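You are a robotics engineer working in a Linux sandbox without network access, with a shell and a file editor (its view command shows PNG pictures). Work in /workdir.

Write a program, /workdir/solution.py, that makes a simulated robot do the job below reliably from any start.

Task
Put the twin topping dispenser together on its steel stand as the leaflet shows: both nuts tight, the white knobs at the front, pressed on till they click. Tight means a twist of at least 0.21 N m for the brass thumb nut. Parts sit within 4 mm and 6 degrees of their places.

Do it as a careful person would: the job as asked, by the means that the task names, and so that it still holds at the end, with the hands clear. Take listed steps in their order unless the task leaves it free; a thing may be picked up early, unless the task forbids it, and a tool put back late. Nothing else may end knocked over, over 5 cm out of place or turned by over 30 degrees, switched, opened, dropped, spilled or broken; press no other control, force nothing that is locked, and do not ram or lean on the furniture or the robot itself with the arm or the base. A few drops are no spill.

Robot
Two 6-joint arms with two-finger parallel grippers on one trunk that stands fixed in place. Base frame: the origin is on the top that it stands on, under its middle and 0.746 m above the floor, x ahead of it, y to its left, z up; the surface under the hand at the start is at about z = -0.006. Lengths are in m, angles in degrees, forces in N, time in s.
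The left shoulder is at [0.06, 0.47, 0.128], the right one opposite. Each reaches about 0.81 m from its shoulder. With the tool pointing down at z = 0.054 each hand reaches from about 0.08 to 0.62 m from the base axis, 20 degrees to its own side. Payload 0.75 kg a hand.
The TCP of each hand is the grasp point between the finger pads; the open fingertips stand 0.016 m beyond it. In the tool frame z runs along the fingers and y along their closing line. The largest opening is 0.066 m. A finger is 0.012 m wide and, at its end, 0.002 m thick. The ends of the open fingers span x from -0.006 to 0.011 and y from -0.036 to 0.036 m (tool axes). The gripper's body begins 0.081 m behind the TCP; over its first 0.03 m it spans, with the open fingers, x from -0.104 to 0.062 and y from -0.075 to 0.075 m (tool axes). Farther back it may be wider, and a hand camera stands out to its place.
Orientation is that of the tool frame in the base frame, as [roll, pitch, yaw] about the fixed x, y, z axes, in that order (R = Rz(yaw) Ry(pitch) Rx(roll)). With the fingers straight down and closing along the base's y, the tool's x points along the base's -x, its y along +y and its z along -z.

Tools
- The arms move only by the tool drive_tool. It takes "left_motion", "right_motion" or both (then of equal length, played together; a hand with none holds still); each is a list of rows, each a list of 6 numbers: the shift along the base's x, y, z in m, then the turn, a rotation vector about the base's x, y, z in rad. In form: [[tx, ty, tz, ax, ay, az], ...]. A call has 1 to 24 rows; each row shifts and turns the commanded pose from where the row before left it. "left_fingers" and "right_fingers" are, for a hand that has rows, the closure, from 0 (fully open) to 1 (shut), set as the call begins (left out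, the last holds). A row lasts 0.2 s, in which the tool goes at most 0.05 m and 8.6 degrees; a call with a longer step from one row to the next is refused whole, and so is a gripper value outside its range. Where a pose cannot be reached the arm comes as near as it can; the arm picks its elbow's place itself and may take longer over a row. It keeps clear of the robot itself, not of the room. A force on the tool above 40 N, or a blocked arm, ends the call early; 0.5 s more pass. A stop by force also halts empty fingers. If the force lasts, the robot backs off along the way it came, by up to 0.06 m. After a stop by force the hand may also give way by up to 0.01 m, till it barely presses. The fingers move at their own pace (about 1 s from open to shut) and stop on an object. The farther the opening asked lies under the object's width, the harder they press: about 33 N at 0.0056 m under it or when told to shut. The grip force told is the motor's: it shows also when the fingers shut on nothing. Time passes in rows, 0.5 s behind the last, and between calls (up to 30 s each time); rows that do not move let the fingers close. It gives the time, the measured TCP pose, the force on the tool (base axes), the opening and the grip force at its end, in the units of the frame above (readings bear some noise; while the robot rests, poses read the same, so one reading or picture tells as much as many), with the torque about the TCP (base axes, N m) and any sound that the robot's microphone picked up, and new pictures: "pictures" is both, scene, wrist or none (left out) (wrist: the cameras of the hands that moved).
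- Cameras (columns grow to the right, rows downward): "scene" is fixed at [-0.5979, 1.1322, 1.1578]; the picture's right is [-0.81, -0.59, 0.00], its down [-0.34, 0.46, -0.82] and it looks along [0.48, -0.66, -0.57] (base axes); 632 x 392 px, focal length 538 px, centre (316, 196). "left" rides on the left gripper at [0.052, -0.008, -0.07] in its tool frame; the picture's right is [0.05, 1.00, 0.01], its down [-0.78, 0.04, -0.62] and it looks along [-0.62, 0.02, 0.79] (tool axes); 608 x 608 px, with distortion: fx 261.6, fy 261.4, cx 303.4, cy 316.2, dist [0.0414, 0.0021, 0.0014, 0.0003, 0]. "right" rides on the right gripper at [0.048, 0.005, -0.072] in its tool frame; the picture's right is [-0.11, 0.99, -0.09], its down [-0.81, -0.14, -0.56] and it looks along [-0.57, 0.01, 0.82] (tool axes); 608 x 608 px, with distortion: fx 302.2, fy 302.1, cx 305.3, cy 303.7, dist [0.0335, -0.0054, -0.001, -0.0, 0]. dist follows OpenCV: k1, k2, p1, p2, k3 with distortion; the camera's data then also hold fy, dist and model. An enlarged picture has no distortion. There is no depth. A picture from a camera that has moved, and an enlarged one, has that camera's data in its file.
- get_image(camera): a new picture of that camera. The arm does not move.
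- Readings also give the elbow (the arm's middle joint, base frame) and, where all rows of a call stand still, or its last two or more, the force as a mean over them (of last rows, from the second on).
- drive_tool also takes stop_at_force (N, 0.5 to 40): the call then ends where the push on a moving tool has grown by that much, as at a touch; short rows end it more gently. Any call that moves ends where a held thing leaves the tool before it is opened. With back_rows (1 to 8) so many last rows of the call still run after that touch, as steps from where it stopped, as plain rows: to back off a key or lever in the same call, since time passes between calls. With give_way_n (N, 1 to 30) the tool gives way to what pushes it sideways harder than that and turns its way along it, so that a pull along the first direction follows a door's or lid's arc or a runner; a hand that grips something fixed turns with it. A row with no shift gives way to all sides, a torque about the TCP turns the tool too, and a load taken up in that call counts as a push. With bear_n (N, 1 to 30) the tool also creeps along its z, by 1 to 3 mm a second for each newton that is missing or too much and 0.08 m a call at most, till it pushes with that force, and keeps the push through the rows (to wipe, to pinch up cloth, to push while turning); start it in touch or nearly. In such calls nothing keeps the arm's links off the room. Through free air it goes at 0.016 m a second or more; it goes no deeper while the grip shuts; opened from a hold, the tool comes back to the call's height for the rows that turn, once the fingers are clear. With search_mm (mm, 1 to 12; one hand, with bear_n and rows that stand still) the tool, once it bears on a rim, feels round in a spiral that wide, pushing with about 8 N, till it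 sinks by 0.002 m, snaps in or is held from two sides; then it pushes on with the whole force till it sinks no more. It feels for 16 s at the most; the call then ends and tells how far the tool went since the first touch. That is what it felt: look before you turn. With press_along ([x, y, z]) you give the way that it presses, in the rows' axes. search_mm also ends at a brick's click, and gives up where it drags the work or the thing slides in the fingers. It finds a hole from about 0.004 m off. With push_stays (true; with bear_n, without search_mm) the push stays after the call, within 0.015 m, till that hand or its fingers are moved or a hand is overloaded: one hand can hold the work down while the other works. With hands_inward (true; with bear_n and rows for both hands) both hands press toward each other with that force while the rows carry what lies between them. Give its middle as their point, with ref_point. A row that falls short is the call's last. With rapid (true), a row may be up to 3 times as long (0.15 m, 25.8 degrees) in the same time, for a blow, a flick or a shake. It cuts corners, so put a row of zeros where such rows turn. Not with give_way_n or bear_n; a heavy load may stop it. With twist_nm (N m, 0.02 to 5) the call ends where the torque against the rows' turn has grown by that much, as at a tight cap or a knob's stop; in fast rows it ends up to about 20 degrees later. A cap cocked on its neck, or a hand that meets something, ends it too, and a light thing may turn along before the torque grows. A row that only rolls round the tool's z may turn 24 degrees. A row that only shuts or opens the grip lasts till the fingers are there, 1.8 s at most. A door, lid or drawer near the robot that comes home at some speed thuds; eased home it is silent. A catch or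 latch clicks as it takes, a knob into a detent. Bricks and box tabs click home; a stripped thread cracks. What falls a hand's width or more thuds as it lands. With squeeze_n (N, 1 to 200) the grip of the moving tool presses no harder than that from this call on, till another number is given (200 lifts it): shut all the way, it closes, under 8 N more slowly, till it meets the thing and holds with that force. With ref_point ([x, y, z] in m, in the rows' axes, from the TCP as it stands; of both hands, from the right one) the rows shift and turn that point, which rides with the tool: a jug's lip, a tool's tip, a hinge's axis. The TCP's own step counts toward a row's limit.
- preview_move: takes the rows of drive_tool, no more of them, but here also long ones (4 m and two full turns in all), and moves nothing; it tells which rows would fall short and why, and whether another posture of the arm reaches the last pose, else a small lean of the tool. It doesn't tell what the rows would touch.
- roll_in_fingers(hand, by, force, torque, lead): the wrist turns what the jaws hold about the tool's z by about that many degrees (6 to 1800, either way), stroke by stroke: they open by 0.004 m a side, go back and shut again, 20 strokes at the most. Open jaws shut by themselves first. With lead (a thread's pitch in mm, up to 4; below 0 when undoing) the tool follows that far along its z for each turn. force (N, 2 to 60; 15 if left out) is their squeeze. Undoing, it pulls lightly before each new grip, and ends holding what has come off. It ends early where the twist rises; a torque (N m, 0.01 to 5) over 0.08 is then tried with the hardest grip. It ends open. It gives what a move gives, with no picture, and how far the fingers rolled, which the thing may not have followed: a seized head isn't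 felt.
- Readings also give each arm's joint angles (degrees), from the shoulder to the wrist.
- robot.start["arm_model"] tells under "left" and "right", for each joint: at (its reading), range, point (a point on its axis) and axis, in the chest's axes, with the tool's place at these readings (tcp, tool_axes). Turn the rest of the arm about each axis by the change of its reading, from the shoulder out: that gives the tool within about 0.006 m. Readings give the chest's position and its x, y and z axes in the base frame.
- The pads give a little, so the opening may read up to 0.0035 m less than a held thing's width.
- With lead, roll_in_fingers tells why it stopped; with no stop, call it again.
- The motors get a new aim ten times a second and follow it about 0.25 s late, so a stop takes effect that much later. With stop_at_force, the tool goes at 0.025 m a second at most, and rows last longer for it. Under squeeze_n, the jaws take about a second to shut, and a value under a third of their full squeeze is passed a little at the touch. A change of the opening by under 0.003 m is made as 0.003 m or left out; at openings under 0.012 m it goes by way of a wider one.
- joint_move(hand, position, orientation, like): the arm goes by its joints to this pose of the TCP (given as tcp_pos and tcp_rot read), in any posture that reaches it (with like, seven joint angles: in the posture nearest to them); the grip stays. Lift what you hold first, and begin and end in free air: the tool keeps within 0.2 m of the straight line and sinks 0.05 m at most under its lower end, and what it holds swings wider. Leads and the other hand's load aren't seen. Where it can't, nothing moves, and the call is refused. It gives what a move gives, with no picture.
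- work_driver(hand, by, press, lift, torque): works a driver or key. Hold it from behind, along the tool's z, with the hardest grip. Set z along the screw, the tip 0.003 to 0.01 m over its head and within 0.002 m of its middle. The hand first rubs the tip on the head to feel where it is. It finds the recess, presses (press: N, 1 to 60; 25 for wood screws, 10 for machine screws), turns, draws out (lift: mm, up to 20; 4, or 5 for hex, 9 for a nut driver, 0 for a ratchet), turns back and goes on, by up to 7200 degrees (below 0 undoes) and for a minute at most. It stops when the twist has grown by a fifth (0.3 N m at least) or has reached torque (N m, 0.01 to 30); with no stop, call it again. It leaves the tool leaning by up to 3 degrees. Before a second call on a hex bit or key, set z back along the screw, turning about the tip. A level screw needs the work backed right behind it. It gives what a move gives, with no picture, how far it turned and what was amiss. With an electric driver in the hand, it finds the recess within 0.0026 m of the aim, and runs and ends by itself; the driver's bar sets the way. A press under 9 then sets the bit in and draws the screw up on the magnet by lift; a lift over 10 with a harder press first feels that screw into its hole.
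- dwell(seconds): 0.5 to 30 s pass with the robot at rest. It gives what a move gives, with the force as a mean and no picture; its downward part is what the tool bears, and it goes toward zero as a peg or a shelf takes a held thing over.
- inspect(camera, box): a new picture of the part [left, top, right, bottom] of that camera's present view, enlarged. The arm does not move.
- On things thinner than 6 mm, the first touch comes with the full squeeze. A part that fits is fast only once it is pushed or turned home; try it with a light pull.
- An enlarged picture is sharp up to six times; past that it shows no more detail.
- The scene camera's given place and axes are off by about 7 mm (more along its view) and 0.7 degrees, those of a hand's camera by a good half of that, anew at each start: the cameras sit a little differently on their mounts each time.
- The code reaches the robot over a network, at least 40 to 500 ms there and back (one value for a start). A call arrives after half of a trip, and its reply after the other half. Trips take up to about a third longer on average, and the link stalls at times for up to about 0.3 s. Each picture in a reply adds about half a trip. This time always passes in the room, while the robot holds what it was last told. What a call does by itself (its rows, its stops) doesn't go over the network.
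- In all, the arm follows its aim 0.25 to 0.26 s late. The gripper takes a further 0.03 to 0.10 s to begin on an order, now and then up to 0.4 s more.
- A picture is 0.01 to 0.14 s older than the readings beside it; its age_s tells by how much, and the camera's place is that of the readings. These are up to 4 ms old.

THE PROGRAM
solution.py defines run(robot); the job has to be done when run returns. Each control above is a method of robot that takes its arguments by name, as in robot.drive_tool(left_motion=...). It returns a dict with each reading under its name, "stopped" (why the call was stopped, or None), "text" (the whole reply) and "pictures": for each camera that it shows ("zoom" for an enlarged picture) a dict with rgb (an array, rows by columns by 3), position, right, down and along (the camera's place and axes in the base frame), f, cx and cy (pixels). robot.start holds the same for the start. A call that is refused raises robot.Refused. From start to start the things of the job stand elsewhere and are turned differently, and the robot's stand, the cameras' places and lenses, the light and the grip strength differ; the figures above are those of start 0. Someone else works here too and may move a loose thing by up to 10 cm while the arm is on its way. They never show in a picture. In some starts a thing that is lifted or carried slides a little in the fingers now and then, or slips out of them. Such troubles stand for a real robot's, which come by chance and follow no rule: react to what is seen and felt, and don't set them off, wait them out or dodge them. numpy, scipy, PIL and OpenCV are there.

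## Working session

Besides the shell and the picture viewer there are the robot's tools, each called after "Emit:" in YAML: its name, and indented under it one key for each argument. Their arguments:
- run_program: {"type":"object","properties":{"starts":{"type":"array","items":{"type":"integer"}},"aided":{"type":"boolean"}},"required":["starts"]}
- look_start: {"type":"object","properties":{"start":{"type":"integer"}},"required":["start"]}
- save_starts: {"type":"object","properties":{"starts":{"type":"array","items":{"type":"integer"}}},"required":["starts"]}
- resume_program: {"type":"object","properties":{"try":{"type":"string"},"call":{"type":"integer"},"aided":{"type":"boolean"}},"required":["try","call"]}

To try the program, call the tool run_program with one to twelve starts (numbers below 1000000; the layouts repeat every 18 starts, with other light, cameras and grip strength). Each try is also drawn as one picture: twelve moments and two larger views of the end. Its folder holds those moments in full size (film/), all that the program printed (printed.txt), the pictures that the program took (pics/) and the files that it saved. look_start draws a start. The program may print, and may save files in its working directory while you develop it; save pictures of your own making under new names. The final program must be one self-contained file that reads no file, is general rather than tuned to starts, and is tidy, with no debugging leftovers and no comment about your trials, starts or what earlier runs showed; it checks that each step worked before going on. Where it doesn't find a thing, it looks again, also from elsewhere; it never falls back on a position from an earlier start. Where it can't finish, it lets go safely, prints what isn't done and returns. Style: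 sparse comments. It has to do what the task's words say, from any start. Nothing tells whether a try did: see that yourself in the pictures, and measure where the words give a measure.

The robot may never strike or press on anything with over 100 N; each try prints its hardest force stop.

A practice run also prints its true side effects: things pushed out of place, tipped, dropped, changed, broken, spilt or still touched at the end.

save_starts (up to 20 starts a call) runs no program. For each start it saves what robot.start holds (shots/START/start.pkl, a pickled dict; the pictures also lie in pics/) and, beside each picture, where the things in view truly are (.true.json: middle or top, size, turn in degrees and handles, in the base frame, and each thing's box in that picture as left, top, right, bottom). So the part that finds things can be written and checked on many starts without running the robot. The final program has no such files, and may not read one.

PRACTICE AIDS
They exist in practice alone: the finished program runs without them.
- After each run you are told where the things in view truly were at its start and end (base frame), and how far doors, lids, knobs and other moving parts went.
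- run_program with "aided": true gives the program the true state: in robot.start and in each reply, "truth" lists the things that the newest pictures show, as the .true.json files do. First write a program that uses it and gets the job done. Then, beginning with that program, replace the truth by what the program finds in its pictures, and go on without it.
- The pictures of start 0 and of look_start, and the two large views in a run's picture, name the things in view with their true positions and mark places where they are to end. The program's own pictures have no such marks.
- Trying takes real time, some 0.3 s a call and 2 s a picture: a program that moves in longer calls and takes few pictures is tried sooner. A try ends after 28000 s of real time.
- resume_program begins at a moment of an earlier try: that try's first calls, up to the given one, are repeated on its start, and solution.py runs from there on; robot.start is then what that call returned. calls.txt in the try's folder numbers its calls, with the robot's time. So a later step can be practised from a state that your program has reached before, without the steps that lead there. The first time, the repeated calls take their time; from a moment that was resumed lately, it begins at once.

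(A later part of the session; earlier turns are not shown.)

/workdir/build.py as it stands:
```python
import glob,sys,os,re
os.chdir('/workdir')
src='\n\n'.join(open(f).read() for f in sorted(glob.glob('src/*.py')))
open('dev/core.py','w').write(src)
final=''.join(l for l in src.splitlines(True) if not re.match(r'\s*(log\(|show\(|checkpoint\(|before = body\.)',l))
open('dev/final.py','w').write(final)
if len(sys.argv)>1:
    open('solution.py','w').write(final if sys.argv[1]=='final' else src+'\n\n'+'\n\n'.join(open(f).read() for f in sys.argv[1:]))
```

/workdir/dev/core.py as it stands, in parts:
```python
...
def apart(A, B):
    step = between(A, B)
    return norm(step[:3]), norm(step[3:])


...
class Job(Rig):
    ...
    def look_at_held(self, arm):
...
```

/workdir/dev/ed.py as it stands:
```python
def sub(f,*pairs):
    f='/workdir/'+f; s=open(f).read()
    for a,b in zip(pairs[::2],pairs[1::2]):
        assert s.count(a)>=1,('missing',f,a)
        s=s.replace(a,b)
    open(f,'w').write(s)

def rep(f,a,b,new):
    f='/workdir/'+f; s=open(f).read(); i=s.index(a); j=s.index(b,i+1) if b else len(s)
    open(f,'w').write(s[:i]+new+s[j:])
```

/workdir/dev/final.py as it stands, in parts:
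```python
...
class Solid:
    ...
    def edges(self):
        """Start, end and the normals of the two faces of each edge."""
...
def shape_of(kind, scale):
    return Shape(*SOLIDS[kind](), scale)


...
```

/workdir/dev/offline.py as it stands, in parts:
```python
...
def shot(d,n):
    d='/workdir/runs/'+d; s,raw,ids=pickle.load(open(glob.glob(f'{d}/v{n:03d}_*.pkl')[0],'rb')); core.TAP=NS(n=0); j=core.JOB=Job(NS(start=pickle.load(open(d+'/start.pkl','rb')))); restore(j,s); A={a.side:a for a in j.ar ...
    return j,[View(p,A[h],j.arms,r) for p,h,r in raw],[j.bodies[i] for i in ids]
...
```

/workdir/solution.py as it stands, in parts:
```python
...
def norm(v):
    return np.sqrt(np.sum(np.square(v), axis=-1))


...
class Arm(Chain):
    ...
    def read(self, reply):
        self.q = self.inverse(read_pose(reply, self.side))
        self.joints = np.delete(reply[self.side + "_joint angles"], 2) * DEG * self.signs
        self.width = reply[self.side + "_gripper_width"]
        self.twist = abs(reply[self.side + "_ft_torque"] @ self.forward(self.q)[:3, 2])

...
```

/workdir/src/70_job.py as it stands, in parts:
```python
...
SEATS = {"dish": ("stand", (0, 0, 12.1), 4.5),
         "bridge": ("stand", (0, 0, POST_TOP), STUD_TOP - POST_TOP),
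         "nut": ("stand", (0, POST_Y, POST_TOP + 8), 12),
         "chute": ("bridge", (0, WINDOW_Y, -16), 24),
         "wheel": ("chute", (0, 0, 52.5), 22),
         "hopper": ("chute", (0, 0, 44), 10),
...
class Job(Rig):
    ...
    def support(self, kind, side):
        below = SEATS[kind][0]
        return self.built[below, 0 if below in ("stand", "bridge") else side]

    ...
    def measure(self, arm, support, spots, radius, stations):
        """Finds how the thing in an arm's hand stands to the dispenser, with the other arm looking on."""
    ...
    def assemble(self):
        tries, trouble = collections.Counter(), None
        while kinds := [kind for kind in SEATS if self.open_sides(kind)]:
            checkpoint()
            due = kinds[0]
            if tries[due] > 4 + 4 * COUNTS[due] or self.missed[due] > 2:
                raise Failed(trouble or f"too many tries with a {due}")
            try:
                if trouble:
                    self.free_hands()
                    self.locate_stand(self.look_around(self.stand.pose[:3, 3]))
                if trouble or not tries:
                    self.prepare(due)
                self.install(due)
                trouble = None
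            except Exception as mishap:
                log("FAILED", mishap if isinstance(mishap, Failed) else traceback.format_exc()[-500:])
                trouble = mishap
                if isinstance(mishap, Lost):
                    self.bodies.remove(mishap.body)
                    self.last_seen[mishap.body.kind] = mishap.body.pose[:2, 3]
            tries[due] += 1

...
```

```bash
cd /workdir && cut -c1-200 runs/076_start132/log.txt | head -50
```

```text
878 checkpoint 1 s cpu 2 MB 242
878 == knob -1 right 0 lean 40 0.0328 [71.0, 25.0, 82.0, -40.0, 63.0, 83.0]
882 look [-2.8 -2.3 0.3 | -0.0 -0.0 0.7] 0.739
882 bore 0.459 1
888 look [1.0 -0.3 -1.0 | 0.0 0.0 -0.2] 0.654
890 trim 1 [-0.2 0.1 -0.1] [-0.1 0.0 -0.6 | -0.1 0.3 -0.5]
895 trim 4 [-0.8 0.3 0.2] [-0.4 0.4 -0.7 | -0.1 -0.2 0.2]
896 width 0.0319 0.0328 [-0.4 0.4 -0.7 | -0.1 -0.2 0.2]
898 held [-0.3 0.7 -0.0 | 0.5 0.3 -0.5] 0.583
909 measure [-0.4 -0.1 0.4 | -0.1 0.5 0.4] [-0.3 -0.1 -0.2 | -0.0 -0.1 0.0] [0.72, 0.73, 0.58, 0.63, 0.62, 0.0]
913 slide 1.5 [-7.8 -2.1 0.3]
914 slide 1.5 [-4.3 -2.1 0.9]
915 slide 2 [-1.7 -1.0 1.5]
916 slide 2 [-0.6 -0.2 0.7]
919 measure [-0.5 0.3 -0.3 | 0.2 -1.3 -0.3] [0.5 0.1 0.1 | 0.1 0.1 0.2] [0.73, 0.63, 0.38, 0.0]
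919 on [-45.0 -0.7 52.4]
920 push 9 18.8 [-42.0 -0.8 55.9]
921 push 11 18.8 [-40.1 -1.2 58.0]
922 push 13 18.8 [-38.3 -1.4 58.5]
923 push 14.5 18.8 [-37.4 -0.7 57.9]
924   > drive_tool heard: snap
924 push 16 18.8 [-34.6 -2.2 57.9]
929 stand [0.0 -0.3 0.0 | 0.1 0.0 0.1] 0.641 0.61
931 seated [-2.5 0.0 -0.1 | 0.0 -0.1 -0.2] 0.663
933 seated [0.4 -0.2 -0.1 | -0.0 0.0 -1.3] 0.694
933 checkpoint 286 s cpu 11 MB 242
933 == knob 1 left 0 lean 50 0.0328 [-76.0, 12.0, 109.0, 64.0, 56.0, 56.0]
939 look [-0.4 -0.5 -0.0 | -0.0 -0.0 -0.4] 0.792
939 bore 0.536 1
943 look [0.9 1.0 0.6 | 0.0 0.0 0.3] 0.697
944 trim 0 [-0.2 -0.0 -0.1] [-0.5 0.4 -1.4 | 0.2 0.1 -0.2]
946 trim 1 [0.6 -0.4 0.0] [-0.4 -0.4 0.5 | -0.1 0.1 0.2]
947 width 0.0309 0.0328 [-0.1 -0.4 0.2 | -0.2 0.0 0.2]
949 held [-0.4 -0.2 -0.7 | 0.0 0.1 0.1] 0.745
961 measure [0.5 -1.0 -4.7 | 0.2 -1.9 0.5] [0.5 -0.2 -0.6 | 0.1 -0.0 -0.2] [0.68, 0.67, 0.7, 0.66, 0.64, 0.65]
966 slide 1.5 [-7.6 1.3 3.0]
967 slide 1.5 [-4.2 0.9 2.2]
968 slide 2 [-0.8 0.2 2.3]
971 measure [0.5 -0.1 -0.4 | 0.1 -0.6 0.2] [-0.1 0.1 0.7 | -0.1 -0.1 -0.0] [0.68, 0.66, 0.03, 0.08]
971 on [-43.7 1.1 52.9]
972 push 9 19.3 [-40.9 1.8 57.3]
973 push 11 19.3 [-40.4 1.3 57.3]
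974 push 13 19.3 [-39.3 1.6 59.0]
975   > drive_tool heard: snap
975 push 14.5 19.3 [-38.0 1.8 59.4]
980 stand [0.5 0.2 0.1 | -0.0 0.0 0.1] 0.664 0.618
982 seated [-0.6 -1.9 1.8 | -0.0 1.4 1.7] 0.767
984 seated [-0.6 -0.1 -1.1 | -0.1 0.1 -0.5] 0.722
984 checkpoint 560 s cpu 20 MB 242
984 == lid -1 right 0 lean 40 0.0114 [67.0, 27.0, 55.0, -33.0, 80.0, -115.0]
```

```bash
cd /workdir && cat dev/offline.py | head -70; cat dev/x_dev.py; ls runs/075_start132 | grep -E "v(89|9[0-9])[0-9]_"
```

```text
import sys; sys.path.insert(0,'/workdir/dev')
from data import *; import core
exec(open('/workdir/dev/x_dev.py').read(),core.__dict__); from core import *
def job_of(d):
    rig,V=load(d); st=pickle.load(open(f'/workdir/runs/{d}/log.pkl','rb'))[0]; core.TAP=NS(n=0); j=core.JOB=Job(NS(start=st)); j.table=rig.table
    for a,b in zip(j.arms,rig.arms): a.set_errors(b.errors); a.q=a.posture(*PARKED)
    j.scale,F=pickle.load(open(f'/workdir/runs/{d}/found.pkl','rb')); j.bodies=[Body(k,shape_of(k,j.scale),p) for k,p in F]; j.stand=j.built['stand',0]=j.bodies[0]
    return j
def shot(d,n):
    d='/workdir/runs/'+d; s,raw,ids=pickle.load(open(glob.glob(f'{d}/v{n:03d}_*.pkl')[0],'rb')); core.TAP=NS(n=0); j=core.JOB=Job(NS(start=pickle.load(open(d+'/start.pkl','rb')))); restore(j,s); A={a.side:a for a in j.arms}
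    return j,[View(p,A[h],j.arms,r) for p,h,r in raw],[j.bodies[i] for i in ids]
def overlay(job,v,bodies,k=2,crop=(0,1,0,1),gamma=.55):
    im=(255*(v.rgb[...,::-1]/255.)**gamma).astype(np.uint8); im=cv2.resize(im,None,fx=k,fy=k,interpolation=cv2.INTER_CUBIC)
    for j,b in enumerate(bodies):
        for p in Outline(v,b,job.bodies,gap=5).pixels: cv2.circle(im,tuple((((p+.5)*k-.5)*16).astype(int)),12,(0,255,255) if j else (255,0,255),-1,cv2.LINE_AA,4)
    h=im.shape[0]; return im[::-1,::-1][int(h*crop[0]):int(h*crop[1]),int(h*crop[2]):int(h*crop[3])]
def at(d,n):
    d='/workdir/runs/'+d; core.TAP=NS(n=0); j=core.JOB=Job(NS(start=pickle.load(open(d+'/start.pkl','rb')))); restore(j,pickle.load(open(f'{d}/c{n}.pkl','rb'))); return j
def why(j,b,pose=None):
    pose=b.placed if pose is None else pose
    for a in j.arms:
        for g in grips_of(b.kind,j.scale):
            T=pose@g.pose; s=[float(a.strain(x)) for x in (T,shift(z=.05)@T,pose@g.backed(.03))]
            if s[0]<np.inf:
                q=a.readings(T); R=robot_bodies(a,q,g.opening(.012))
                G=sorted((round(gap_between(r,(o.shape,o.placed),.02)*1e3),i,o.kind) for i,r in enumerate(R[:4]) for o in j.bodies if o is not b)
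                print(a.side,round(np.arccos(-T[2,2])/DEG),round(g.width*1e3),np.round(s,1),(q/DEG).round(),[x for x in G if x[0]<20][:3],a.kept_out(q,g.opening(.012)))
import resource,pickle,time,os,sys,traceback
np.set_printoptions(suppress=True,linewidth=200,precision=2,legacy='1.25')
class Tap:
    def __init__(s,robot,n=0): s.r=robot; s.start=robot.start; s.Refused=robot.Refused; s.n=n; s.log=[]
    def __getattr__(s,name):
        def f(**k):
            s.n+=1; r=getattr(s.r,name)(**k); s.log+=[(name,dict(k),r)]*(s.n<40)
            x=' | '.join(l for l in r['text'].split('\n') if l and not l.startswith(('left_','right_','left joints','right joints','chest','time','stops so far')))
            if x and name not in('get_image','inspect'): log('  >',name,x[:400])
            return r
        return f
def fmt(x):
    if isinstance(x,np.ndarray) and x.shape==(6,): return '['+' '.join(f'{v:.1f}' for v in x[:3]/MM)+' | '+' '.join(f'{v:.1f}' for v in x[3:]/DEG)+']'
    if isinstance(x,np.ndarray) and x.shape==(3,): return '['+' '.join(f'{v:.1f}' for v in (x/MM if abs(x).max()<.7 else x))+']'
    if isinstance(x,float): return f'{x:.3g}'
    return str(x)
def log(*a):
    print(TAP.n,*map(fmt,a),file=open('log.txt','a') if isinstance(TAP,Tap) else None)
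    if isinstance(TAP,Tap) and str(a[0]) in('DONE','ERROR','LOST','FAILED'): print(TAP.n,*map(fmt,a))
def show(tag,views,bodies,size=450):
    ims=[]
    if not views: return
    for v in views:
        im=(255*(v.rgb[...,::-1]/255.)**.7).astype(np.uint8); P=[Outline(v,b,JOB.bodies,gap=3).pixels for b in bodies]; im=np.ascontiguousarray(im)
        for j,px in enumerate(P):
            for p in px: cv2.circle(im,tuple((p*16).astype(int)),6,(0,255,255) if j else (255,0,255),-1,cv2.LINE_AA,4)
        ims.append(cv2.resize(im[::-1,::-1],(608,608)))
    cv2.imwrite(f'v{TAP.n:03d}_{tag}.jpg',np.hstack(ims),[1,92])
    dump(f'v{TAP.n:03d}_{tag}.pkl',views,bodies)
def state(j):
    return dict(rests=[(s.high,p) for s,p in j.rests],n=TAP.n,table=j.table,scale=j.scale,arms=[(a.errors,(a.lags,a.rising,a.aim),a.bracket) for a in j.arms],reply={k:v for k,v in j.reply.items() if k!='pictures'},
      bodies=[(b.kind,round(b.shape.high[1]/shape_of(b.kind,1.).high[1],4),b.pose if isinstance(b.holder,Arm) else b.placed,isinstance(b.holder,Arm) and b.holder.side) for b in j.bodies],last=j.last_seen,kr=j.knob_rest and (round(j.knob_rest.shape.high[0]/.06,3),j.knob_rest.pose),agree=[b.agreement for b in j.bodies],built={k:j.bodies.index(b) for k,b in j.built.items()})
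def dump(f,views,bodies): pickle.dump((state(JOB),[v.raw for v in views],[JOB.bodies.index(b) for b in bodies if b in JOB.bodies]),open(f,'wb'))
def restore(j,s):
    j.table,j.scale=s['table'],s['scale']; A={a.side:a for a in j.arms}; j.reply=s['reply']; j.bodies=[]
    for a,(e,l,b) in zip(j.arms,s['arms']): a.bracket=b; a.set_errors(e); a.lags,a.rising,a.aim=l[:3]; a.read(j.reply)
    for k,sc,p,h in s['bodies']:
        b=Body(k,shape_of(k,sc),p); j.bodies.append(b)
        if h: b.holder=A[h]; A[h].held=b; A[h].held_width=A[h].width; A[h].grip=Grip(b.shape,inv(b.pose),A[h].width,0)
    for b,x in zip(j.bodies,s.get('agree',[.5]*99)): b.agreement=x
    j.last_seen=s.get('last',{}); j.knob_rest=s.get('kr') and Body('rest',shape_of('rest',s['kr'][0]),s['kr'][1])
    j.rests=[(Shape([box(*h/MM)]),p) for h,p in s.get('rests',[])]
    j.built={k:j.bodies[i] for k,i in s['built'].items()}
    j.stand=j.bodies[0]
    for k,b in j.built.items():
        if k[0]!='stand': b.hand_to(j.support(*k))
    j.lenses={a:View(j.robot.start['pictures'][a.side],a,j.arms,j.robot.start) for a in j.arms}
_vi=View.__init__
def _vinit(s,p,arm,arms,reply): _vi(s,p,arm,arms,reply); s.raw=(p,arm.side,{k:v for k,v in reply.items() if k!='pictures'})
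View.__init__=_vinit
def checkpoint(): pickle.dump(state(JOB),open(f'c{TAP.n}.pkl','wb')); log('checkpoint',round(time.time()-T0),'s cpu',round(time.process_time()),'MB',resource.getrusage(0).ru_maxrss//1024)
def begin(robot,resume=None):
    global TAP,JOB,T0
    T0=time.time(); TAP=Tap(robot)
    if robot.start.get('time',0)>1:
        d,n=resume; TAP.start=pickle.load(open(f'/workdir/runs/{d}/start.pkl','rb')); TAP.n=n
    pickle.dump(TAP.start,open('start.pkl','wb')); JOB=Job(TAP)
    if TAP.n:
        import glob; f=f'/workdir/runs/{d}/c{n}.pkl'
        restore(JOB,pickle.load(open(f,'rb')) if os.path.exists(f) else pickle.load(open(glob.glob(f'/workdir/runs/{d}/v{n:03d}_*.pkl')[0],'rb'))[0])
    return JOB
def save_survey():
    L=[]
    for name,k,r in TAP.log:
        if name=='drive_tool': last=r
        if name=='get_image': L.append((k['camera'],r['pictures'][k['camera']],last))
    pickle.dump((TAP.start,L),open('log.pkl','wb'))
v898_held.jpg
v898_held.pkl
v909_measure.jpg
v909_measure.pkl
v920_measure.jpg
v920_measure.pkl
v930_stand.jpg
v930_stand.pkl
v940_measure.jpg
v940_measure.pkl
v950_measure.jpg
v950_measure.pkl
v980_stand.jpg
v980_stand.pkl
v990_measure.jpg
v990_measure.pkl
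```

```bash
cd /workdir/dev && cat > /tmp/t_slid.py <<'E'
import sys; sys.path.insert(0,'/workdir/dev')
from offline import *
core.show=lambda *a,**k:None
for d,n0,ns in (('075_start132',898,(930,980)),('072_start125',None,())):
    if n0 is None: continue
    j,V,B=shot(d,n0); gripped=B[0].pose
    for n in ns:
        j,V,B=shot(d,n)
        arm=[a for a in j.arms if a.held][0]
        v=[v for v in V if v.arm is arm][0]
        j.view=lambda a:v
        j.look_at_held(arm)
        print(n,apart(arm.held.pose,gripped))
E
python3 /tmp/t_slid.py
```

```text
0 held [-7.5 -1.6 10.8 | -0.4 2.9 -0.7] 0.572
930 (0.01373688207461267, 0.04056598951668013)
0 held [-1.7 0.5 4.6 | -0.1 0.6 -0.4] 0.417
980 (0.017749317346477736, 0.10911508164987486)
```

```bash
cd /workdir && python3 build.py final && wc solution.py && grep -nE "\blog\(|\bshow\(|checkpoint|traceback|\bfmt\b|open\(|pickle|print\(|import |truth|\bbefore\b" solution.py; python3 - <<'E'
import ast,builtins,collections,re
src=open('/workdir/solution.py').read(); t=ast.parse(src)
names=collections.Counter(n.id for n in ast.walk(t) if isinstance(n,ast.Name) and isinstance(n.ctx,ast.Load))
attrs=collections.Counter(n.attr for n in ast.walk(t) if isinstance(n,ast.Attribute) and isinstance(n.ctx,ast.Load))
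defined=set(dir(builtins))
for n in ast.walk(t):
    if isinstance(n,(ast.FunctionDef,ast.ClassDef)):
        defined.add(n.name)
        if not names[n.name] and not attrs[n.name] and not n.name.startswith('__'): print('unused def',n.name)
    if isinstance(n,ast.Name) and isinstance(n.ctx,ast.Store): defined.add(n.id)
    if isinstance(n,ast.arg): defined.add(n.arg)
    if isinstance(n,ast.ExceptHandler) and n.name: defined.add(n.name)
    if isinstance(n,(ast.Import,ast.ImportFrom)):
        for a in n.names:
            nm=(a.asname or a.name).split('.')[0]; defined.add(nm)
            if not names[nm]: print('unused import',nm)
print('undefined',[n for n in names if n not in defined])
for n in t.body:
    if isinstance(n,ast.Assign):
        for x in ast.walk(n):
            if isinstance(x,ast.Name) and isinstance(x.ctx,ast.Store) and not names[x.id]: print('unused global',x.id)
for f in ast.walk(t):
    if isinstance(f,ast.FunctionDef):
        st={n.id for n in ast.walk(f) if isinstance(n,ast.Name) and isinstance(n.ctx,ast.Store)}|{a.arg for a in f.args.args}
        ld={n.id for n in ast.walk(f) if isinstance(n,ast.Name) and isinstance(n.ctx,ast.Load)}
        for x in st-ld-{'_','self'}: print('unused local',f.name,x)
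st=collections.Counter(n.attr for n in ast.walk(t) if isinstance(n,ast.Attribute) and isinstance(n.ctx,ast.Store))
print('attrs only stored',[a for a in st if not attrs[a]])
print('max line',max(map(len,src.splitlines())))
E
grep -n "#" solution.py | cut -c1-170
```

```text
  2270  13971 112395 solution.py
2:import collections
3:import contextlib
4:import copy
5:import functools
6:import itertools
8:import cv2
9:import numpy as np
10:from scipy.sparse import csr_matrix
11:from scipy.sparse.csgraph import dijkstra
12:from scipy.spatial import ConvexHull
13:from scipy.spatial.transform import Rotation
255:    grey = np.log(view.rgb.astype(np.float32).mean(2) + 5)
264:def vertex_offset(before, peak, after):
265:    return 0.5 * (before - after) / np.minimum(before - 2 * peak + after, -1e-9)
664:        before, here, after = slope[:, :-2], slope[:, 1:-1], slope[:, 2:]
666:        peak = (here > before) & (here >= after) & (here > 0.3 * strongest)
669:        self.offsets = steps[2:-2] + np.clip(vertex_offset(before, here, after), -0.5, 0.5)
807:        layer = np.log(sample(view.rgb, pixels).astype(np.float32) + 8)
1202:        total, before = dijkstra(lengths, indices=0, return_predecessors=True)
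1207:            way.insert(0, before[way[0]])
1653:                options.append((np.exp(np.mean(np.log(seen))) / np.sqrt(distance), sight, arm.readings(tool)))
1808:        """Goes in on a body from just before it and grips it."""
2164:    def way_to_the_open(self, body, crowded):
2172:            for arm, grip, pose in [] if mover in self.moved_aside else self.way_to_the_open(mover, body):
2270:    print(job.report())
undefined []
unused local measure support
attrs only stored ['which', 'share']
max line 139
31:# ---------------------------------------------------------------- poses
92:# ---------------------------------------------------------------- arm model
100:# spread of the joint offsets, of the camera's pose on its bracket and of the pose of the arm's foot
180:# ---------------------------------------------------------------- pictures and self-calibration
331:# ---------------------------------------------------------------- shapes
449:# ---------------------------------------------------------------- the dispenser's parts, in mm
450:# In a part's frame x runs from front to back, y along the bridge and z up.
556:# where the robot will not take a hand
583:# ---------------------------------------------------------------- fitting shapes to edges
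761:    # most of the dish's outline fits as well when it is shifted lengthwise
772:# ---------------------------------------------------------------- finding things on the table
775:# brightness, redness and blueness against the table's, each with its spread
790:# roll and pitch, in degrees, with which a part can lie on the table after a fall
1031:# ---------------------------------------------------------------- moving the arms
1037:# ways out of a pose: up, back toward the shoulder, and round it
1408:# ---------------------------------------------------------------- choosing grips and viewpoints
1410:# where the pads meet a part, the angle of the closing line to its y, its width there, how far
1411:# from the fingertips it lies, and how much less that grip is liked
1566:    # nodes: the body's pose, the end, the other poses, then each arm with each grip
1661:# ---------------------------------------------------------------- the job
1663:# hand poses of the first look round: x, y to the arm's own side, z, then inward turn, pitch and roll in degrees
1669:# what each part sits on, its place in that one's frame and how deep it goes in, in mm
1687:# how far the waist may be aimed ahead for a lasting push; a harder one is cut short by the robot
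```

```bash
cd /workdir && grep -n "\.which\|\.share\|\"which\"\|\"share\"\|'which'\|vars(\|getattr" src/*.py | cut -c1-200; grep -n "self.measure(" src/*.py; sed -n 1,30p solution.py
```

```text
src/30_shapes.py:91:        self.which, self.share = which[real], share[real]
src/60_motion.py:203:            self.reply = getattr(self.robot, tool)(**arguments)
src/70_job.py:282:            self.measure(arm, support, spots, 0.05 if kind == "nut" else 0.07, stations[-1:] if attempt % 4 else stations)
src/70_job.py:377:            self.measure(arm, wheel, spots, 0.06, stations)
src/70_job.py:389:            self.measure(arm, wheel, spots, 0.06, stations[-1:])
"""Assembles the twin topping dispenser: dish, bridge, nuts, chutes, wheels, hoppers, knobs, lids."""
import collections
import contextlib
import copy
import functools
import itertools

import cv2
import numpy as np
from scipy.sparse import csr_matrix
from scipy.sparse.csgraph import dijkstra
from scipy.spatial import ConvexHull
from scipy.spatial.transform import Rotation

MM = 1e-3
DEG = np.pi / 180


class Failed(Exception):
    """A step did not work."""


class Lost(Failed):
    """A body is not where it was thought to be."""

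    def __init__(self, body, how):
        super().__init__(f"a {body.kind} {how}")
        self.body = body
```

```bash
cd /workdir && sed -n 66,116p src/30_shapes.py; grep -n "which\|share" src/*.py | cut -c1-170; grep -n "def measure" -A12 src/70_job.py
```

```text
    return list(solids) + [s.moved(turn(z=np.pi)) for s in solids]


class Shape:
    """A union of solids, with points along the edges that a camera can see."""

    def __init__(self, solids, holes=(), scale=1.0, spacing=MM):
        self.solids = [Solid(*s.rings * scale / MM) for s in solids]
        planes = [s.planes() for s in self.solids]
        self.planes = np.concatenate(planes)
        self.starts = np.cumsum([0] + [len(p) for p in planes[:-1]])
        self.corners = np.concatenate([s.rings.reshape(-1, 3) for s in self.solids])
        self.low, self.high = self.corners.min(0), self.corners.max(0)
        self.middle = (self.low + self.high) / 2
        self.radius = norm(self.corners - self.middle).max()
        self.edges = np.concatenate([s.edges() for s in self.solids] + [h * [[scale], [scale], [1], [1]] for h in holes])
        counts = np.ceil(norm(self.edges[:, 1] - self.edges[:, 0]) / spacing).astype(int)
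        which = np.repeat(np.arange(len(counts)), counts)
        share = np.concatenate([(np.arange(n) + 0.5) / n for n in counts])
        a, b, n1, n2 = self.edges[which].transpose(1, 0, 2)
        points = a + (b - a) * share[:, None]
        bend = np.sum(n1 * n2, 1)
        beside = [self.depth(points + 0.12 * MM * d) < 0 for d in (unit(n1 - n2) + n1 / 4, unit(n2 - n1) + n2 / 4, unit(n1 + n2))]
        filled = np.sum(beside, 0)
        real = np.where(bend > 0.9, ~beside[2], (filled == 0) | (filled == 2))
        self.which, self.share = which[real], share[real]
        self.points, self.tangents = points[real], unit(b - a)[real]
        self.normals = np.stack([n1, n2])[:, real]
        self.smooth = ((bend > 0.9) & (bend < 0.9999))[real]
        self.lengths = (norm(b - a) / counts[which])[real]
        pool = np.r_[self.corners[ConvexHull(self.corners).vertices], self.points]
        self.sparse = pool[np.unique(np.round(pool / (self.radius / 14 + MM)), axis=0, return_index=True)[1]]

    def depth(self, points):
        """Roughly the distance of points from the shape; below zero inside it."""
        heights = points @ self.planes[:, :3].T + self.planes[:, 3]
        return np.maximum.reduceat(heights, self.starts, axis=1).min(1)

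    def hides(self, eye, points):
        """For each point and solid, whether the solid lies on the line of sight."""
        far = points @ self.planes[:, :3].T + self.planes[:, 3] + 0.08 * MM
        near = self.planes[:, :3] @ eye + self.planes[:, 3] + 0.08 * MM
        fall = near - far
        crossing = near / np.where(np.abs(fall) < 1e-12, 1e-12, fall)
        enters = np.maximum.reduceat(np.where(fall >= 0, crossing, 0), self.starts, axis=1)
        leaves = np.minimum.reduceat(np.where(fall < 0, crossing, 1), self.starts, axis=1)
        return np.maximum(enters, 0) < np.minimum(leaves, 1)

    def facing(self, eye):
        front = np.sum(self.normals * (eye - self.points), 2) > 0
        return np.flatnonzero(np.where(self.smooth, front[0] != front[1], front.any(0)))
src/10_geom.py:140:        """The joint readings at which the tool truly has this pose."""
src/30_shapes.py:83:        which = np.repeat(np.arange(len(counts)), counts)
src/30_shapes.py:84:        share = np.concatenate([(np.arange(n) + 0.5) / n for n in counts])
src/30_shapes.py:85:        a, b, n1, n2 = self.edges[which].transpose(1, 0, 2)
src/30_shapes.py:86:        points = a + (b - a) * share[:, None]
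src/30_shapes.py:91:        self.which, self.share = which[real], share[real]
src/30_shapes.py:95:        self.lengths = (norm(b - a) / counts[which])[real]
src/32_parts.py:9:    """A closed wall from the rings along which the corners of its cross section run."""
src/40_fit.py:116:    corrected as well, which makes the bodies' poses exact relative to each other.
src/45_find.py:19:# roll and pitch, in degrees, with which a part can lie on the table after a fall
src/45_find.py:204:    """Toward which end of its x a knob is open, told by whether the end in view has a dark middle."""
src/45_find.py:213:    """The scale that the dispenser's parts share."""
src/45_find.py:242:    """The wooden rest on which the knobs lie, across it or lengthwise."""
src/60_motion.py:100:        """How far the joints must be aimed ahead for each newton with which a point is to push."""
src/60_motion.py:125:        """The aims with which the arm stays where it is and presses on nothing."""
src/60_motion.py:129:        """The aims with which the arm presses down, past the friction in its joints."""
src/60_motion.py:148:    share = np.linspace(0, 1, 6 * turns + 1)[1:]
src/60_motion.py:149:    return radius * np.sin(np.pi * share) ** 0.7 * np.exp(2j * np.pi * turns * share)
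src/60_motion.py:356:        """Lowers a point of the tool frame to the goal's, gently and without the elbow, which sticks."""
src/65_plan.py:110:    """The pose into which a knob is levered out of its rest, if it is wedged lengthwise between the rails."""
src/65_plan.py:217:    """The directions from which an arm can look at a point of the table, each with its joint angles."""
src/65_plan.py:226:    """Joint angles from which an arm's camera sees most of these bodies around the spots, from differing sides."""
src/70_job.py:34:    squarings = [turn(*share * skew * up) for share in (1, 0.7, 0.35) if skew]
src/70_job.py:108:        """Looks at one end of a loose knob and corrects which way round it is taken to lie."""
src/70_job.py:146:        """The direction in which a part leaves its seat."""
257:    def measure(self, arm, support, spots, radius, stations):
258-        """Finds how the thing in an arm's hand stands to the dispenser, with the other arm looking on."""
259-        body, views = arm.held, self.watch(self.other(arm), stations, spots, radius) + [self.view(arm)]
260-        before = body.placed, support.placed
261-        if refit(body, slid_poses(body), views, self.bodies) < UNSEEN:
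262-            show("unseen", views, [body, support])
263-            raise Failed(f"a {body.kind} has shifted in the fingers")
264-        fit({**self.built_spreads(), body: ADRIFT}, views, self.bodies, 1.5 * MM, 0.25 * MM, steady=False)
265-        log("measure", between(before[0], body.placed), between(before[1], support.placed), [round(agreement(b, [v], self.bodies), 2) for b in (body, support) for v in views])
266-        show("measure", views, [body, support])
267-
268-    def lower_in(self, body, side, arm, pose):
269-        """Lines a part up over its seat and lets it down; a nut only as far as the thread."""
```

```bash
cd /workdir && python3 - <<'E'
exec(open('/workdir/dev/ed.py').read())
sub('src/30_shapes.py','''        self.which, self.share = which[real], share[real]
''','')
sub('src/70_job.py','def measure(self, arm, support, spots','def measure(self, arm, spots',
'self.measure(arm, support, spots','self.measure(arm, spots',
'self.measure(arm, wheel, spots','self.measure(arm, spots',
'        before = body.placed, support.placed\n','        before = body.placed, (support := min((b for (k, _), b in self.built.items() if k == SEATS[body.kind][0]), key=lambda b: norm(b.middle - body.middle))).placed\n')
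E
grep -n "self.edges\|\.edges\b" src/*.py | cut -c1-150; grep -n "def middle" -B1 -A4 src/40_fit.py; python3 build.py final; sed -n 1,330p solution.py
```

```text
src/30_shapes.py:81:        self.edges = np.concatenate([s.edges() for s in self.solids] + [h * [[scale], [scale], [1], [1]] for h in holes])
src/30_shapes.py:82:        counts = np.ceil(norm(self.edges[:, 1] - self.edges[:, 0]) / spacing).astype(int)
src/30_shapes.py:85:        a, b, n1, n2 = self.edges[which].transpose(1, 0, 2)
14-    @property
15:    def middle(self):
16-        return apply(self.placed, self.shape.middle)
17-
18-    @property
19-    def fallen(self):
"""Assembles the twin topping dispenser: dish, bridge, nuts, chutes, wheels, hoppers, knobs, lids."""
import collections
import contextlib
import copy
import functools
import itertools

import cv2
import numpy as np
from scipy.sparse import csr_matrix
from scipy.sparse.csgraph import dijkstra
from scipy.spatial import ConvexHull
from scipy.spatial.transform import Rotation

MM = 1e-3
DEG = np.pi / 180


class Failed(Exception):
    """A step did not work."""


class Lost(Failed):
    """A body is not where it was thought to be."""

    def __init__(self, body, how):
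        super().__init__(f"a {body.kind} {how}")
        self.body = body


# ---------------------------------------------------------------- poses

def shift(x=0.0, y=0.0, z=0.0):
    T = np.eye(4)
    T[:3, 3] = x, y, z
    return T


def turn(x=0.0, y=0.0, z=0.0):
    T = np.eye(4)
    T[:3, :3] = cv2.Rodrigues(np.array([x, y, z], float))[0]
    return T


def inv(T):
    out = np.eye(4)
    out[:3, :3] = T[:3, :3].T
    out[:3, 3] = -T[:3, 3] @ T[:3, :3]
    return out


def apply(T, points):
    return np.asarray(points) @ T[:3, :3].T + T[:3, 3]


def between(A, B):
    """Shift and rotation vector that lead from pose A to pose B."""
    return np.r_[B[:3, 3] - A[:3, 3], Rotation.from_matrix(B[:3, :3] @ A[:3, :3].T).as_rotvec()]


def stepped(T, step):
    out = turn(*step[3:6]) @ T
    out[:3, 3] = T[:3, 3] + step[:3]
    return out


def apart(A, B):
    step = between(A, B)
    return norm(step[:3]), norm(step[3:])


def heading(T):
    return np.arctan2(T[1, 0], T[0, 0])


def direction(bearing, rise):
    return np.array([np.cos(bearing) * np.cos(rise), np.sin(bearing) * np.cos(rise), np.sin(rise)])


def norm(v):
    return np.sqrt(np.sum(np.square(v), axis=-1))


def unit(v):
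    return v / np.maximum(norm(v), 1e-12)[..., None]


UP = np.array([0.0, 0.0, 1.0])
DOWN = turn(y=np.pi)


# ---------------------------------------------------------------- arm model

UPPER_ARM = np.array([0.0595, 0.0, 0.3])
FOREARM = 0.3
WRIST_TO_TCP = 0.1997
JOINT_LOW = np.array([-168, -98, 30, -168, 12, -168]) * DEG
JOINT_HIGH = np.array([168, 67, 170, 168, 122, 168]) * DEG
JOINT_MARGIN = np.array([6, 6, 12, 6, 7, 6]) * DEG
# spread of the joint offsets, of the camera's pose on its bracket and of the pose of the arm's foot
ERROR_SPREAD = np.r_[np.array([0.7, 0.7, 0.7, 2, 2, 4]) * DEG, np.repeat([4 * MM, 0.3 * DEG, 2 * MM, 0.2 * DEG], 3)]


def read_pose(reply, side):
    T = shift(*reply[side + "_tcp_pos"])
    T[:3, :3] = Rotation.from_euler("xyz", reply[side + "_tcp_rot"], degrees=True).as_matrix()
    return T


def camera_pose(picture):
    T = shift(*picture["position"])
    u, _, v = np.linalg.svd(np.array([picture["right"], picture["down"], picture["along"]]).T)
    T[:3, :3] = u @ v
    return T


class Chain:
    """Kinematics of one arm, with the errors of its joint readings and of its camera's place."""

    def __init__(self, side, start):
        self.side = side
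        model = start["arm_model"][side]
        self.shoulder = np.add(model["point"][1], start["chest position"])
        self.out = np.sign(self.shoulder[1])
        mirrored = np.sign(model["axis"][0][2])
        self.signs = np.array([mirrored, 1, 1, mirrored, 1, mirrored])
        self.bracket = inv(read_pose(start, side)) @ camera_pose(start["pictures"][side])
        self.set_errors(np.zeros(18))

    def set_errors(self, errors):
        self.errors, self.offsets = errors, errors[:6]
        self.mount = stepped(self.bracket, errors[6:12])
        self.foot = stepped(shift(*self.shoulder), errors[12:]) @ shift(*-self.shoulder)

    def actual(self, q):
        """Where the tool truly is at these joint readings."""
        return self.foot @ self.forward(q + self.offsets)

    def readings(self, T):
        """The joint readings at which the tool truly has this pose."""
        return self.inverse(inv(self.foot) @ T) - self.offsets

    def frames(self, q):
        upper = shift(*self.shoulder) @ turn(z=q[0]) @ turn(y=q[1])
        fore = upper @ shift(*UPPER_ARM) @ turn(y=q[2])
        wrist = fore @ shift(z=FOREARM) @ turn(z=q[3])
        return upper, fore, wrist, wrist @ turn(y=q[4]) @ turn(z=q[5]) @ shift(z=WRIST_TO_TCP)

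    def forward(self, q):
        return self.frames(q)[3]

    def jacobian(self, q, point):
        upper, fore, wrist, tool = (T[:3] for T in self.frames(q))
        axes = np.array([[0, 0, 1], upper[:, 1], fore[:, 1], fore[:, 2], wrist[:, 1], tool[:, 2]])
        pivots = np.array([upper[:, 3]] * 2 + [fore[:, 3]] + [wrist[:, 3]] * 3)
        return np.r_[np.cross(axes, point - pivots).T, axes.T]

    def inverse(self, T):
        """Joint angles for tool poses; the arm is stretched toward a pose that is too far."""
        w = T[..., :3, 3] - T[..., :3, 2] * WRIST_TO_TCP - self.shoulder
        length, kink = norm(UPPER_ARM), np.arctan2(UPPER_ARM[0], UPPER_ARM[2])
        bend = np.arccos(np.clip((norm(w) ** 2 - length ** 2 - FOREARM ** 2) / (2 * length * FOREARM), -1, 1))
        q0 = np.arctan2(w[..., 1], w[..., 0])
        q1 = (np.arctan2(norm(w[..., :2]), w[..., 2]) - kink
              - np.arctan2(FOREARM * np.sin(bend), length + FOREARM * np.cos(bend)))
        level = (T[..., 0, :3] + 1j * T[..., 1, :3]) * np.exp(-1j * q0)[..., None]
        pitched = (T[..., 2, :3] + 1j * level.real) * np.exp(-1j * (q1 + bend + kink))[..., None]
        x, y, z = pitched.imag, level.imag, pitched.real
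        return np.stack([q0, q1, bend + kink, np.arctan2(y[..., 2], x[..., 2]),
                         np.arccos(np.clip(z[..., 2], -1, 1)), np.arctan2(z[..., 1], -z[..., 0])], -1)

    def strain(self, T):
        """How awkward tool poses are for the arm; infinite where they are out of reach."""
        q = self.readings(T)
        leeway = np.minimum(q - JOINT_LOW, JOINT_HIGH - q)
        cost = 3 * np.exp(-leeway / JOINT_MARGIN).sum(-1) + norm(q[..., [3, 5]] / 2.5) ** 2
        return np.where(leeway.min(-1) > 2 * DEG, cost, np.inf)


# ---------------------------------------------------------------- pictures and self-calibration

TOP_X, TOP_Y = (-0.10, 0.76), (-0.64, 0.64)
CELL = 2 * MM


class View:
    """A hand camera's picture, with the state of both arms when it was taken."""

    def __init__(self, picture, arm, arms, reply):
        self.rgb = np.ascontiguousarray(picture["rgb"])
        self.size = np.array(self.rgb.shape[1::-1])
        self.focal = np.array([picture["f"], picture.get("fy", picture["f"])])
        self.centre = np.array([picture["cx"], picture["cy"]]) - 0.5
        self.dist = np.array(picture.get("dist", np.zeros(5)), float)
        self.arm = arm
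        self.joints = {a: a.inverse(read_pose(reply, a.side)) for a in arms}
        self.joints[arm] = arm.inverse(camera_pose(picture) @ inv(arm.bracket))
        self.widths = {a: reply[a.side + "_gripper_width"] for a in arms}
        self.tones = blur(32 * np.sqrt(self.rgb.astype(np.float32) + 20), 0.6)
        self.grain = 1.3 * float(np.median(norm(self.tones[::3, 2::3] - self.tones[::3, :-2:3]))) + 0.5
        self.field = None
        self.place()

    def place(self):
        self.tools = {a: a.actual(q) for a, q in self.joints.items()}
        self.pose = self.tools[self.arm] @ self.arm.mount
        self.fingers = robot_mask(self)
        self.links = [body for a in self.joints
                      for body in robot_bodies(a, self.joints[a], self.widths[a])[3 * (a is self.arm):]]

    def seen_from(self, pose):
        other = copy.copy(self)
        other.pose = pose
        return other

    @property
    def eye(self):
        return self.pose[:3, 3]

    def project(self, points):
        c = (points - self.eye) @ self.pose[:3, :3]
        depth = np.maximum(c[..., 2], 1e-3)
        x, y = c[..., 0] / depth, c[..., 1] / depth
        k1, k2, p1, p2, _ = self.dist
        r2 = np.minimum(x * x + y * y, 4.5)
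        gain = 1 + k1 * r2 + k2 * r2 * r2 + np.clip(2 * (p1 * y + p2 * x), -0.1, 0.1)
        return np.stack([x * gain + p2 * r2, y * gain + p1 * r2], -1) * self.focal + self.centre

    def shows(self, pixels, margin=0):
        return ((pixels >= margin) & (pixels <= self.size - 1 - margin)).all(-1)

    def pixel_size(self, point):
        return max((point - self.eye) @ self.pose[:3, 2], 0.02) / self.focal[0]


def sample(image, pixels):
    pixels = np.clip(pixels, -9999, 9999).astype(np.float32)
    return cv2.remap(image, pixels[..., 0], pixels[..., 1], cv2.INTER_LINEAR, borderMode=cv2.BORDER_REPLICATE)


def blur(image, sigma):
    return cv2.GaussianBlur(image, (0, 0), sigma)


def level_grid(z, cell=CELL, xs=TOP_X, ys=TOP_Y):
    x, y = np.meshgrid(np.arange(*xs, cell), np.arange(*ys, cell), indexing="ij")
    return np.stack([x, y, np.full_like(x, z)], -1)


def top_texture(view, table):
    """The table's faint pattern as seen from above, and where this view shows it."""
    grid = level_grid(table)
    pixels = view.project(grid)
    height, distance = view.eye[2] - table, norm(grid - view.eye)
    grey = np.log(view.rgb.astype(np.float32).mean(2) + 5)
    flat = sample(blur(grey, max(0.3, 0.45 * CELL * view.focal[0] / height)), pixels)
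    pattern = blur(flat, 0.8) - blur(flat, 2.5)
    usable = view.shows(pixels, 2) & (sample(view.fingers, pixels) == 0)
    usable &= (np.abs(pattern) < 0.06) & (height > 0.4 * distance) & (distance < 0.7)
    usable = cv2.erode(usable.astype(np.float32), np.ones((5, 5)))
    return pattern * usable, usable


def vertex_offset(before, peak, after):
    return 0.5 * (before - after) / np.minimum(before - 2 * peak + after, -1e-9)


def texture_matches(views, table, reach):
    """Pairs of rays from two views that meet at the same spot of the table."""
    half, stride = 11, 16
    textures = [top_texture(v, table) for v in views]
    cover = np.array([cv2.blur(usable, (2 * half + 1,) * 2)[::stride, ::stride] for _, usable in textures])
    grid, wide, matches = level_grid(table), half + reach, []
    for a, b in itertools.product(range(3, cover.shape[1] - 3), range(3, cover.shape[2] - 3)):
        row, col = a * stride, b * stride
        for i, j in itertools.combinations(np.flatnonzero(cover[:, a, b] > 0.85), 2):
            patch = textures[i][0][row - half:row + half + 1, col - half:col + half + 1]
            field = textures[j][0][row - wide:row + wide + 1, col - wide:col + wide + 1]
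            fit = cv2.matchTemplate(field, patch, cv2.TM_CCOEFF_NORMED)
            _, best, _, (u, v) = cv2.minMaxLoc(fit)
            if 0.66 < best < 0.9999 and 0 < min(u, v) and max(u, v) < 2 * reach:
                move = [v - reach + vertex_offset(*fit[v - 1:v + 2, u]), u - reach + vertex_offset(*fit[v, u - 1:u + 2]), 0]
                matches.append(np.r_[i, j, apply(inv(views[i].pose), grid[row, col]),
                                     apply(inv(views[j].pose), grid[row, col] + CELL * np.array(move))])
    return np.array(matches).reshape(-1, 8)


def calibration_step(views, arms, table, matches, scatter):
    poses = np.array([v.pose for v in views])
    effect = np.zeros((len(views), 6, 37))
    for i, v in enumerate(views):
        first = 18 * arms.index(v.arm)
        effect[i, :, first:first + 6] = v.arm.jacobian(v.joints[v.arm] + v.arm.offsets, v.eye)
        effect[i, :, first + 6:first + 12] = np.kron(np.eye(2), v.tools[v.arm][:3, :3])
        effect[i, :, first + 12:first + 18] = np.eye(6)
        effect[i, :3, first + 15:first + 18] = np.cross(np.eye(3), v.eye - v.arm.shoulder).T
    effect[:, 2, 36] = -1
    gap, slope = 0, 0
    for k, sign in enumerate((1, -1)):
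        i = matches[:, k].astype(int)
        ray = np.einsum("nab,nb->na", poses[i, :3, :3], matches[:, 2 + 3 * k:5 + 3 * k])
        ray *= ((table - poses[i, 2, 3]) / ray[:, 2])[:, None]
        slide = np.concatenate([np.tile(np.eye(2), (len(i), 1, 1)), -(ray[:, :2] / ray[:, 2:])[..., None]], 2)
        gap = gap + sign * (poses[i, :2, 3] + ray[:, :2])
        slope = slope + sign * np.concatenate([slide, np.cross(ray[:, None], slide)], 2) @ effect[i]
    weight = np.repeat(1 / (1 + (norm(gap) / scatter) ** 2) ** 2, 2) / max(scatter, 2 * MM) ** 2
    slope = slope.reshape(-1, 37)
    stiffness = np.r_[ERROR_SPREAD, ERROR_SPREAD, 0.02] ** -2
    state = np.r_[arms[0].errors, arms[1].errors, table]
    state -= np.linalg.solve(slope.T * weight @ slope + np.diag(stiffness),
                             slope.T @ (weight * gap.ravel()) + stiffness * state)
    arms[0].set_errors(state[:18])
    arms[1].set_errors(state[18:36])
    for v in views:
        v.place()
    return state[36], int((norm(gap) < MM).sum())


def calibrate(views, arms, table=0.0):
    """Finds the arms' errors from the table's pattern, and tells the table's height."""
    agreeing = 0
    for reach, scatters in ((30, (60, 30, 15, 8, 4, 2)), (12, (10, 4, 2, 1)), (3, (1, 1))):
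        matches = texture_matches(views, table, reach)
        for scatter in scatters if len(matches) else ():
            table, agreeing = calibration_step(views, arms, table, matches, scatter * MM)
    if agreeing < 150:
        raise Failed("the cameras could not be calibrated")
    return table
```

```bash
cd /workdir; ls shots | tr '\n' ' '; ls dev | tr '\n' ' '
```

```text
0 1 10 11 12 13 14 15 16 17 19 2 22 3 4 40 5 6 7 8 9 __pycache__ bad.pkl cal0.pkl core.py data.py data0.py ed.py fake.py final.py fitkin.py fitkin2.py go.sh kin0.py mont.py offline.py params.json pick_survey.py plot.py shapefit.py shapefit2.py stats.py t_127.py t_b.py t_bad.py t_check.py t_dropped.py t_fallen.py t_find.py t_lay.py t_leaf.py t_leaf2.py t_leaf3.py t_minima.py t_moved.py t_ph.py t_plan.py t_skew.py t_tmp.py texba.py x_a.py x_b125.py x_dev.py x_drop.py x_drop2.py x_flip.py x_fric.py x_fric2.py x_full.py x_knob.py x_knob2.py x_map.py x_nut.py x_pry.py x_survey.py x_sync.py 
```

```bash
cd /workdir && python3 - <<'E'
exec(open('/workdir/dev/ed.py').read())
sub('src/30_shapes.py','self.edges = np','edges = np','self.edges[','edges[')
sub('src/70_job.py','''                trouble = mishap
''','''                print(f"Setback: {mishap}.")
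                trouble = mishap
''')
E
python3 build.py final; python3 -c "
import ast;ast.parse(open('solution.py').read())"; cd dev && python3 -c "
import final
s=final.shape_of('hopper',1.0); print(len(s.points))"; cd ..; md5sum solution.py; sed -n '/def assemble/,$p' solution.py; df -h /workdir | tail -1
```

```text
3650
446c01015ec0eb731f72cd8ebbcecd48  solution.py
    def assemble(self):
        tries, trouble = collections.Counter(), None
        while kinds := [kind for kind in SEATS if self.open_sides(kind)]:
            due = kinds[0]
            if tries[due] > 4 + 4 * COUNTS[due] or self.missed[due] > 2:
                raise Failed(trouble or f"too many tries with a {due}")
            try:
                if trouble:
                    self.free_hands()
                    self.locate_stand(self.look_around(self.stand.pose[:3, 3]))
                if trouble or not tries:
                    self.prepare(due)
                self.install(due)
                trouble = None
            except Exception as mishap:
                print(f"Setback: {mishap}.")
                trouble = mishap
                if isinstance(mishap, Lost):
                    self.bodies.remove(mishap.body)
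                    self.last_seen[mishap.body.kind] = mishap.body.pose[:2, 3]
            tries[due] += 1

    def withdraw(self):
        """Lays aside what the hands still hold and parks them, as far as that can be done."""
        for arm in self.arms * 2:
                self.free_hands()
                self.park(arm)

    def report(self):
        undone = [f"the {SIDE_NAMES[side]}{kind} is not in place" for kind in SEATS for side in self.open_sides(kind)]
        return "Not done: " + "; ".join(self.faults + undone) if self.faults or undone else "The dispenser is put together."


def run(robot):
    job = Job(robot)
    try:
        job.survey()
        job.assemble()
    except Exception as trouble:
        job.faults.append(str(trouble))
    job.withdraw()
    print(job.report())
/dev/vda        252G   25G   57G  30% /
```

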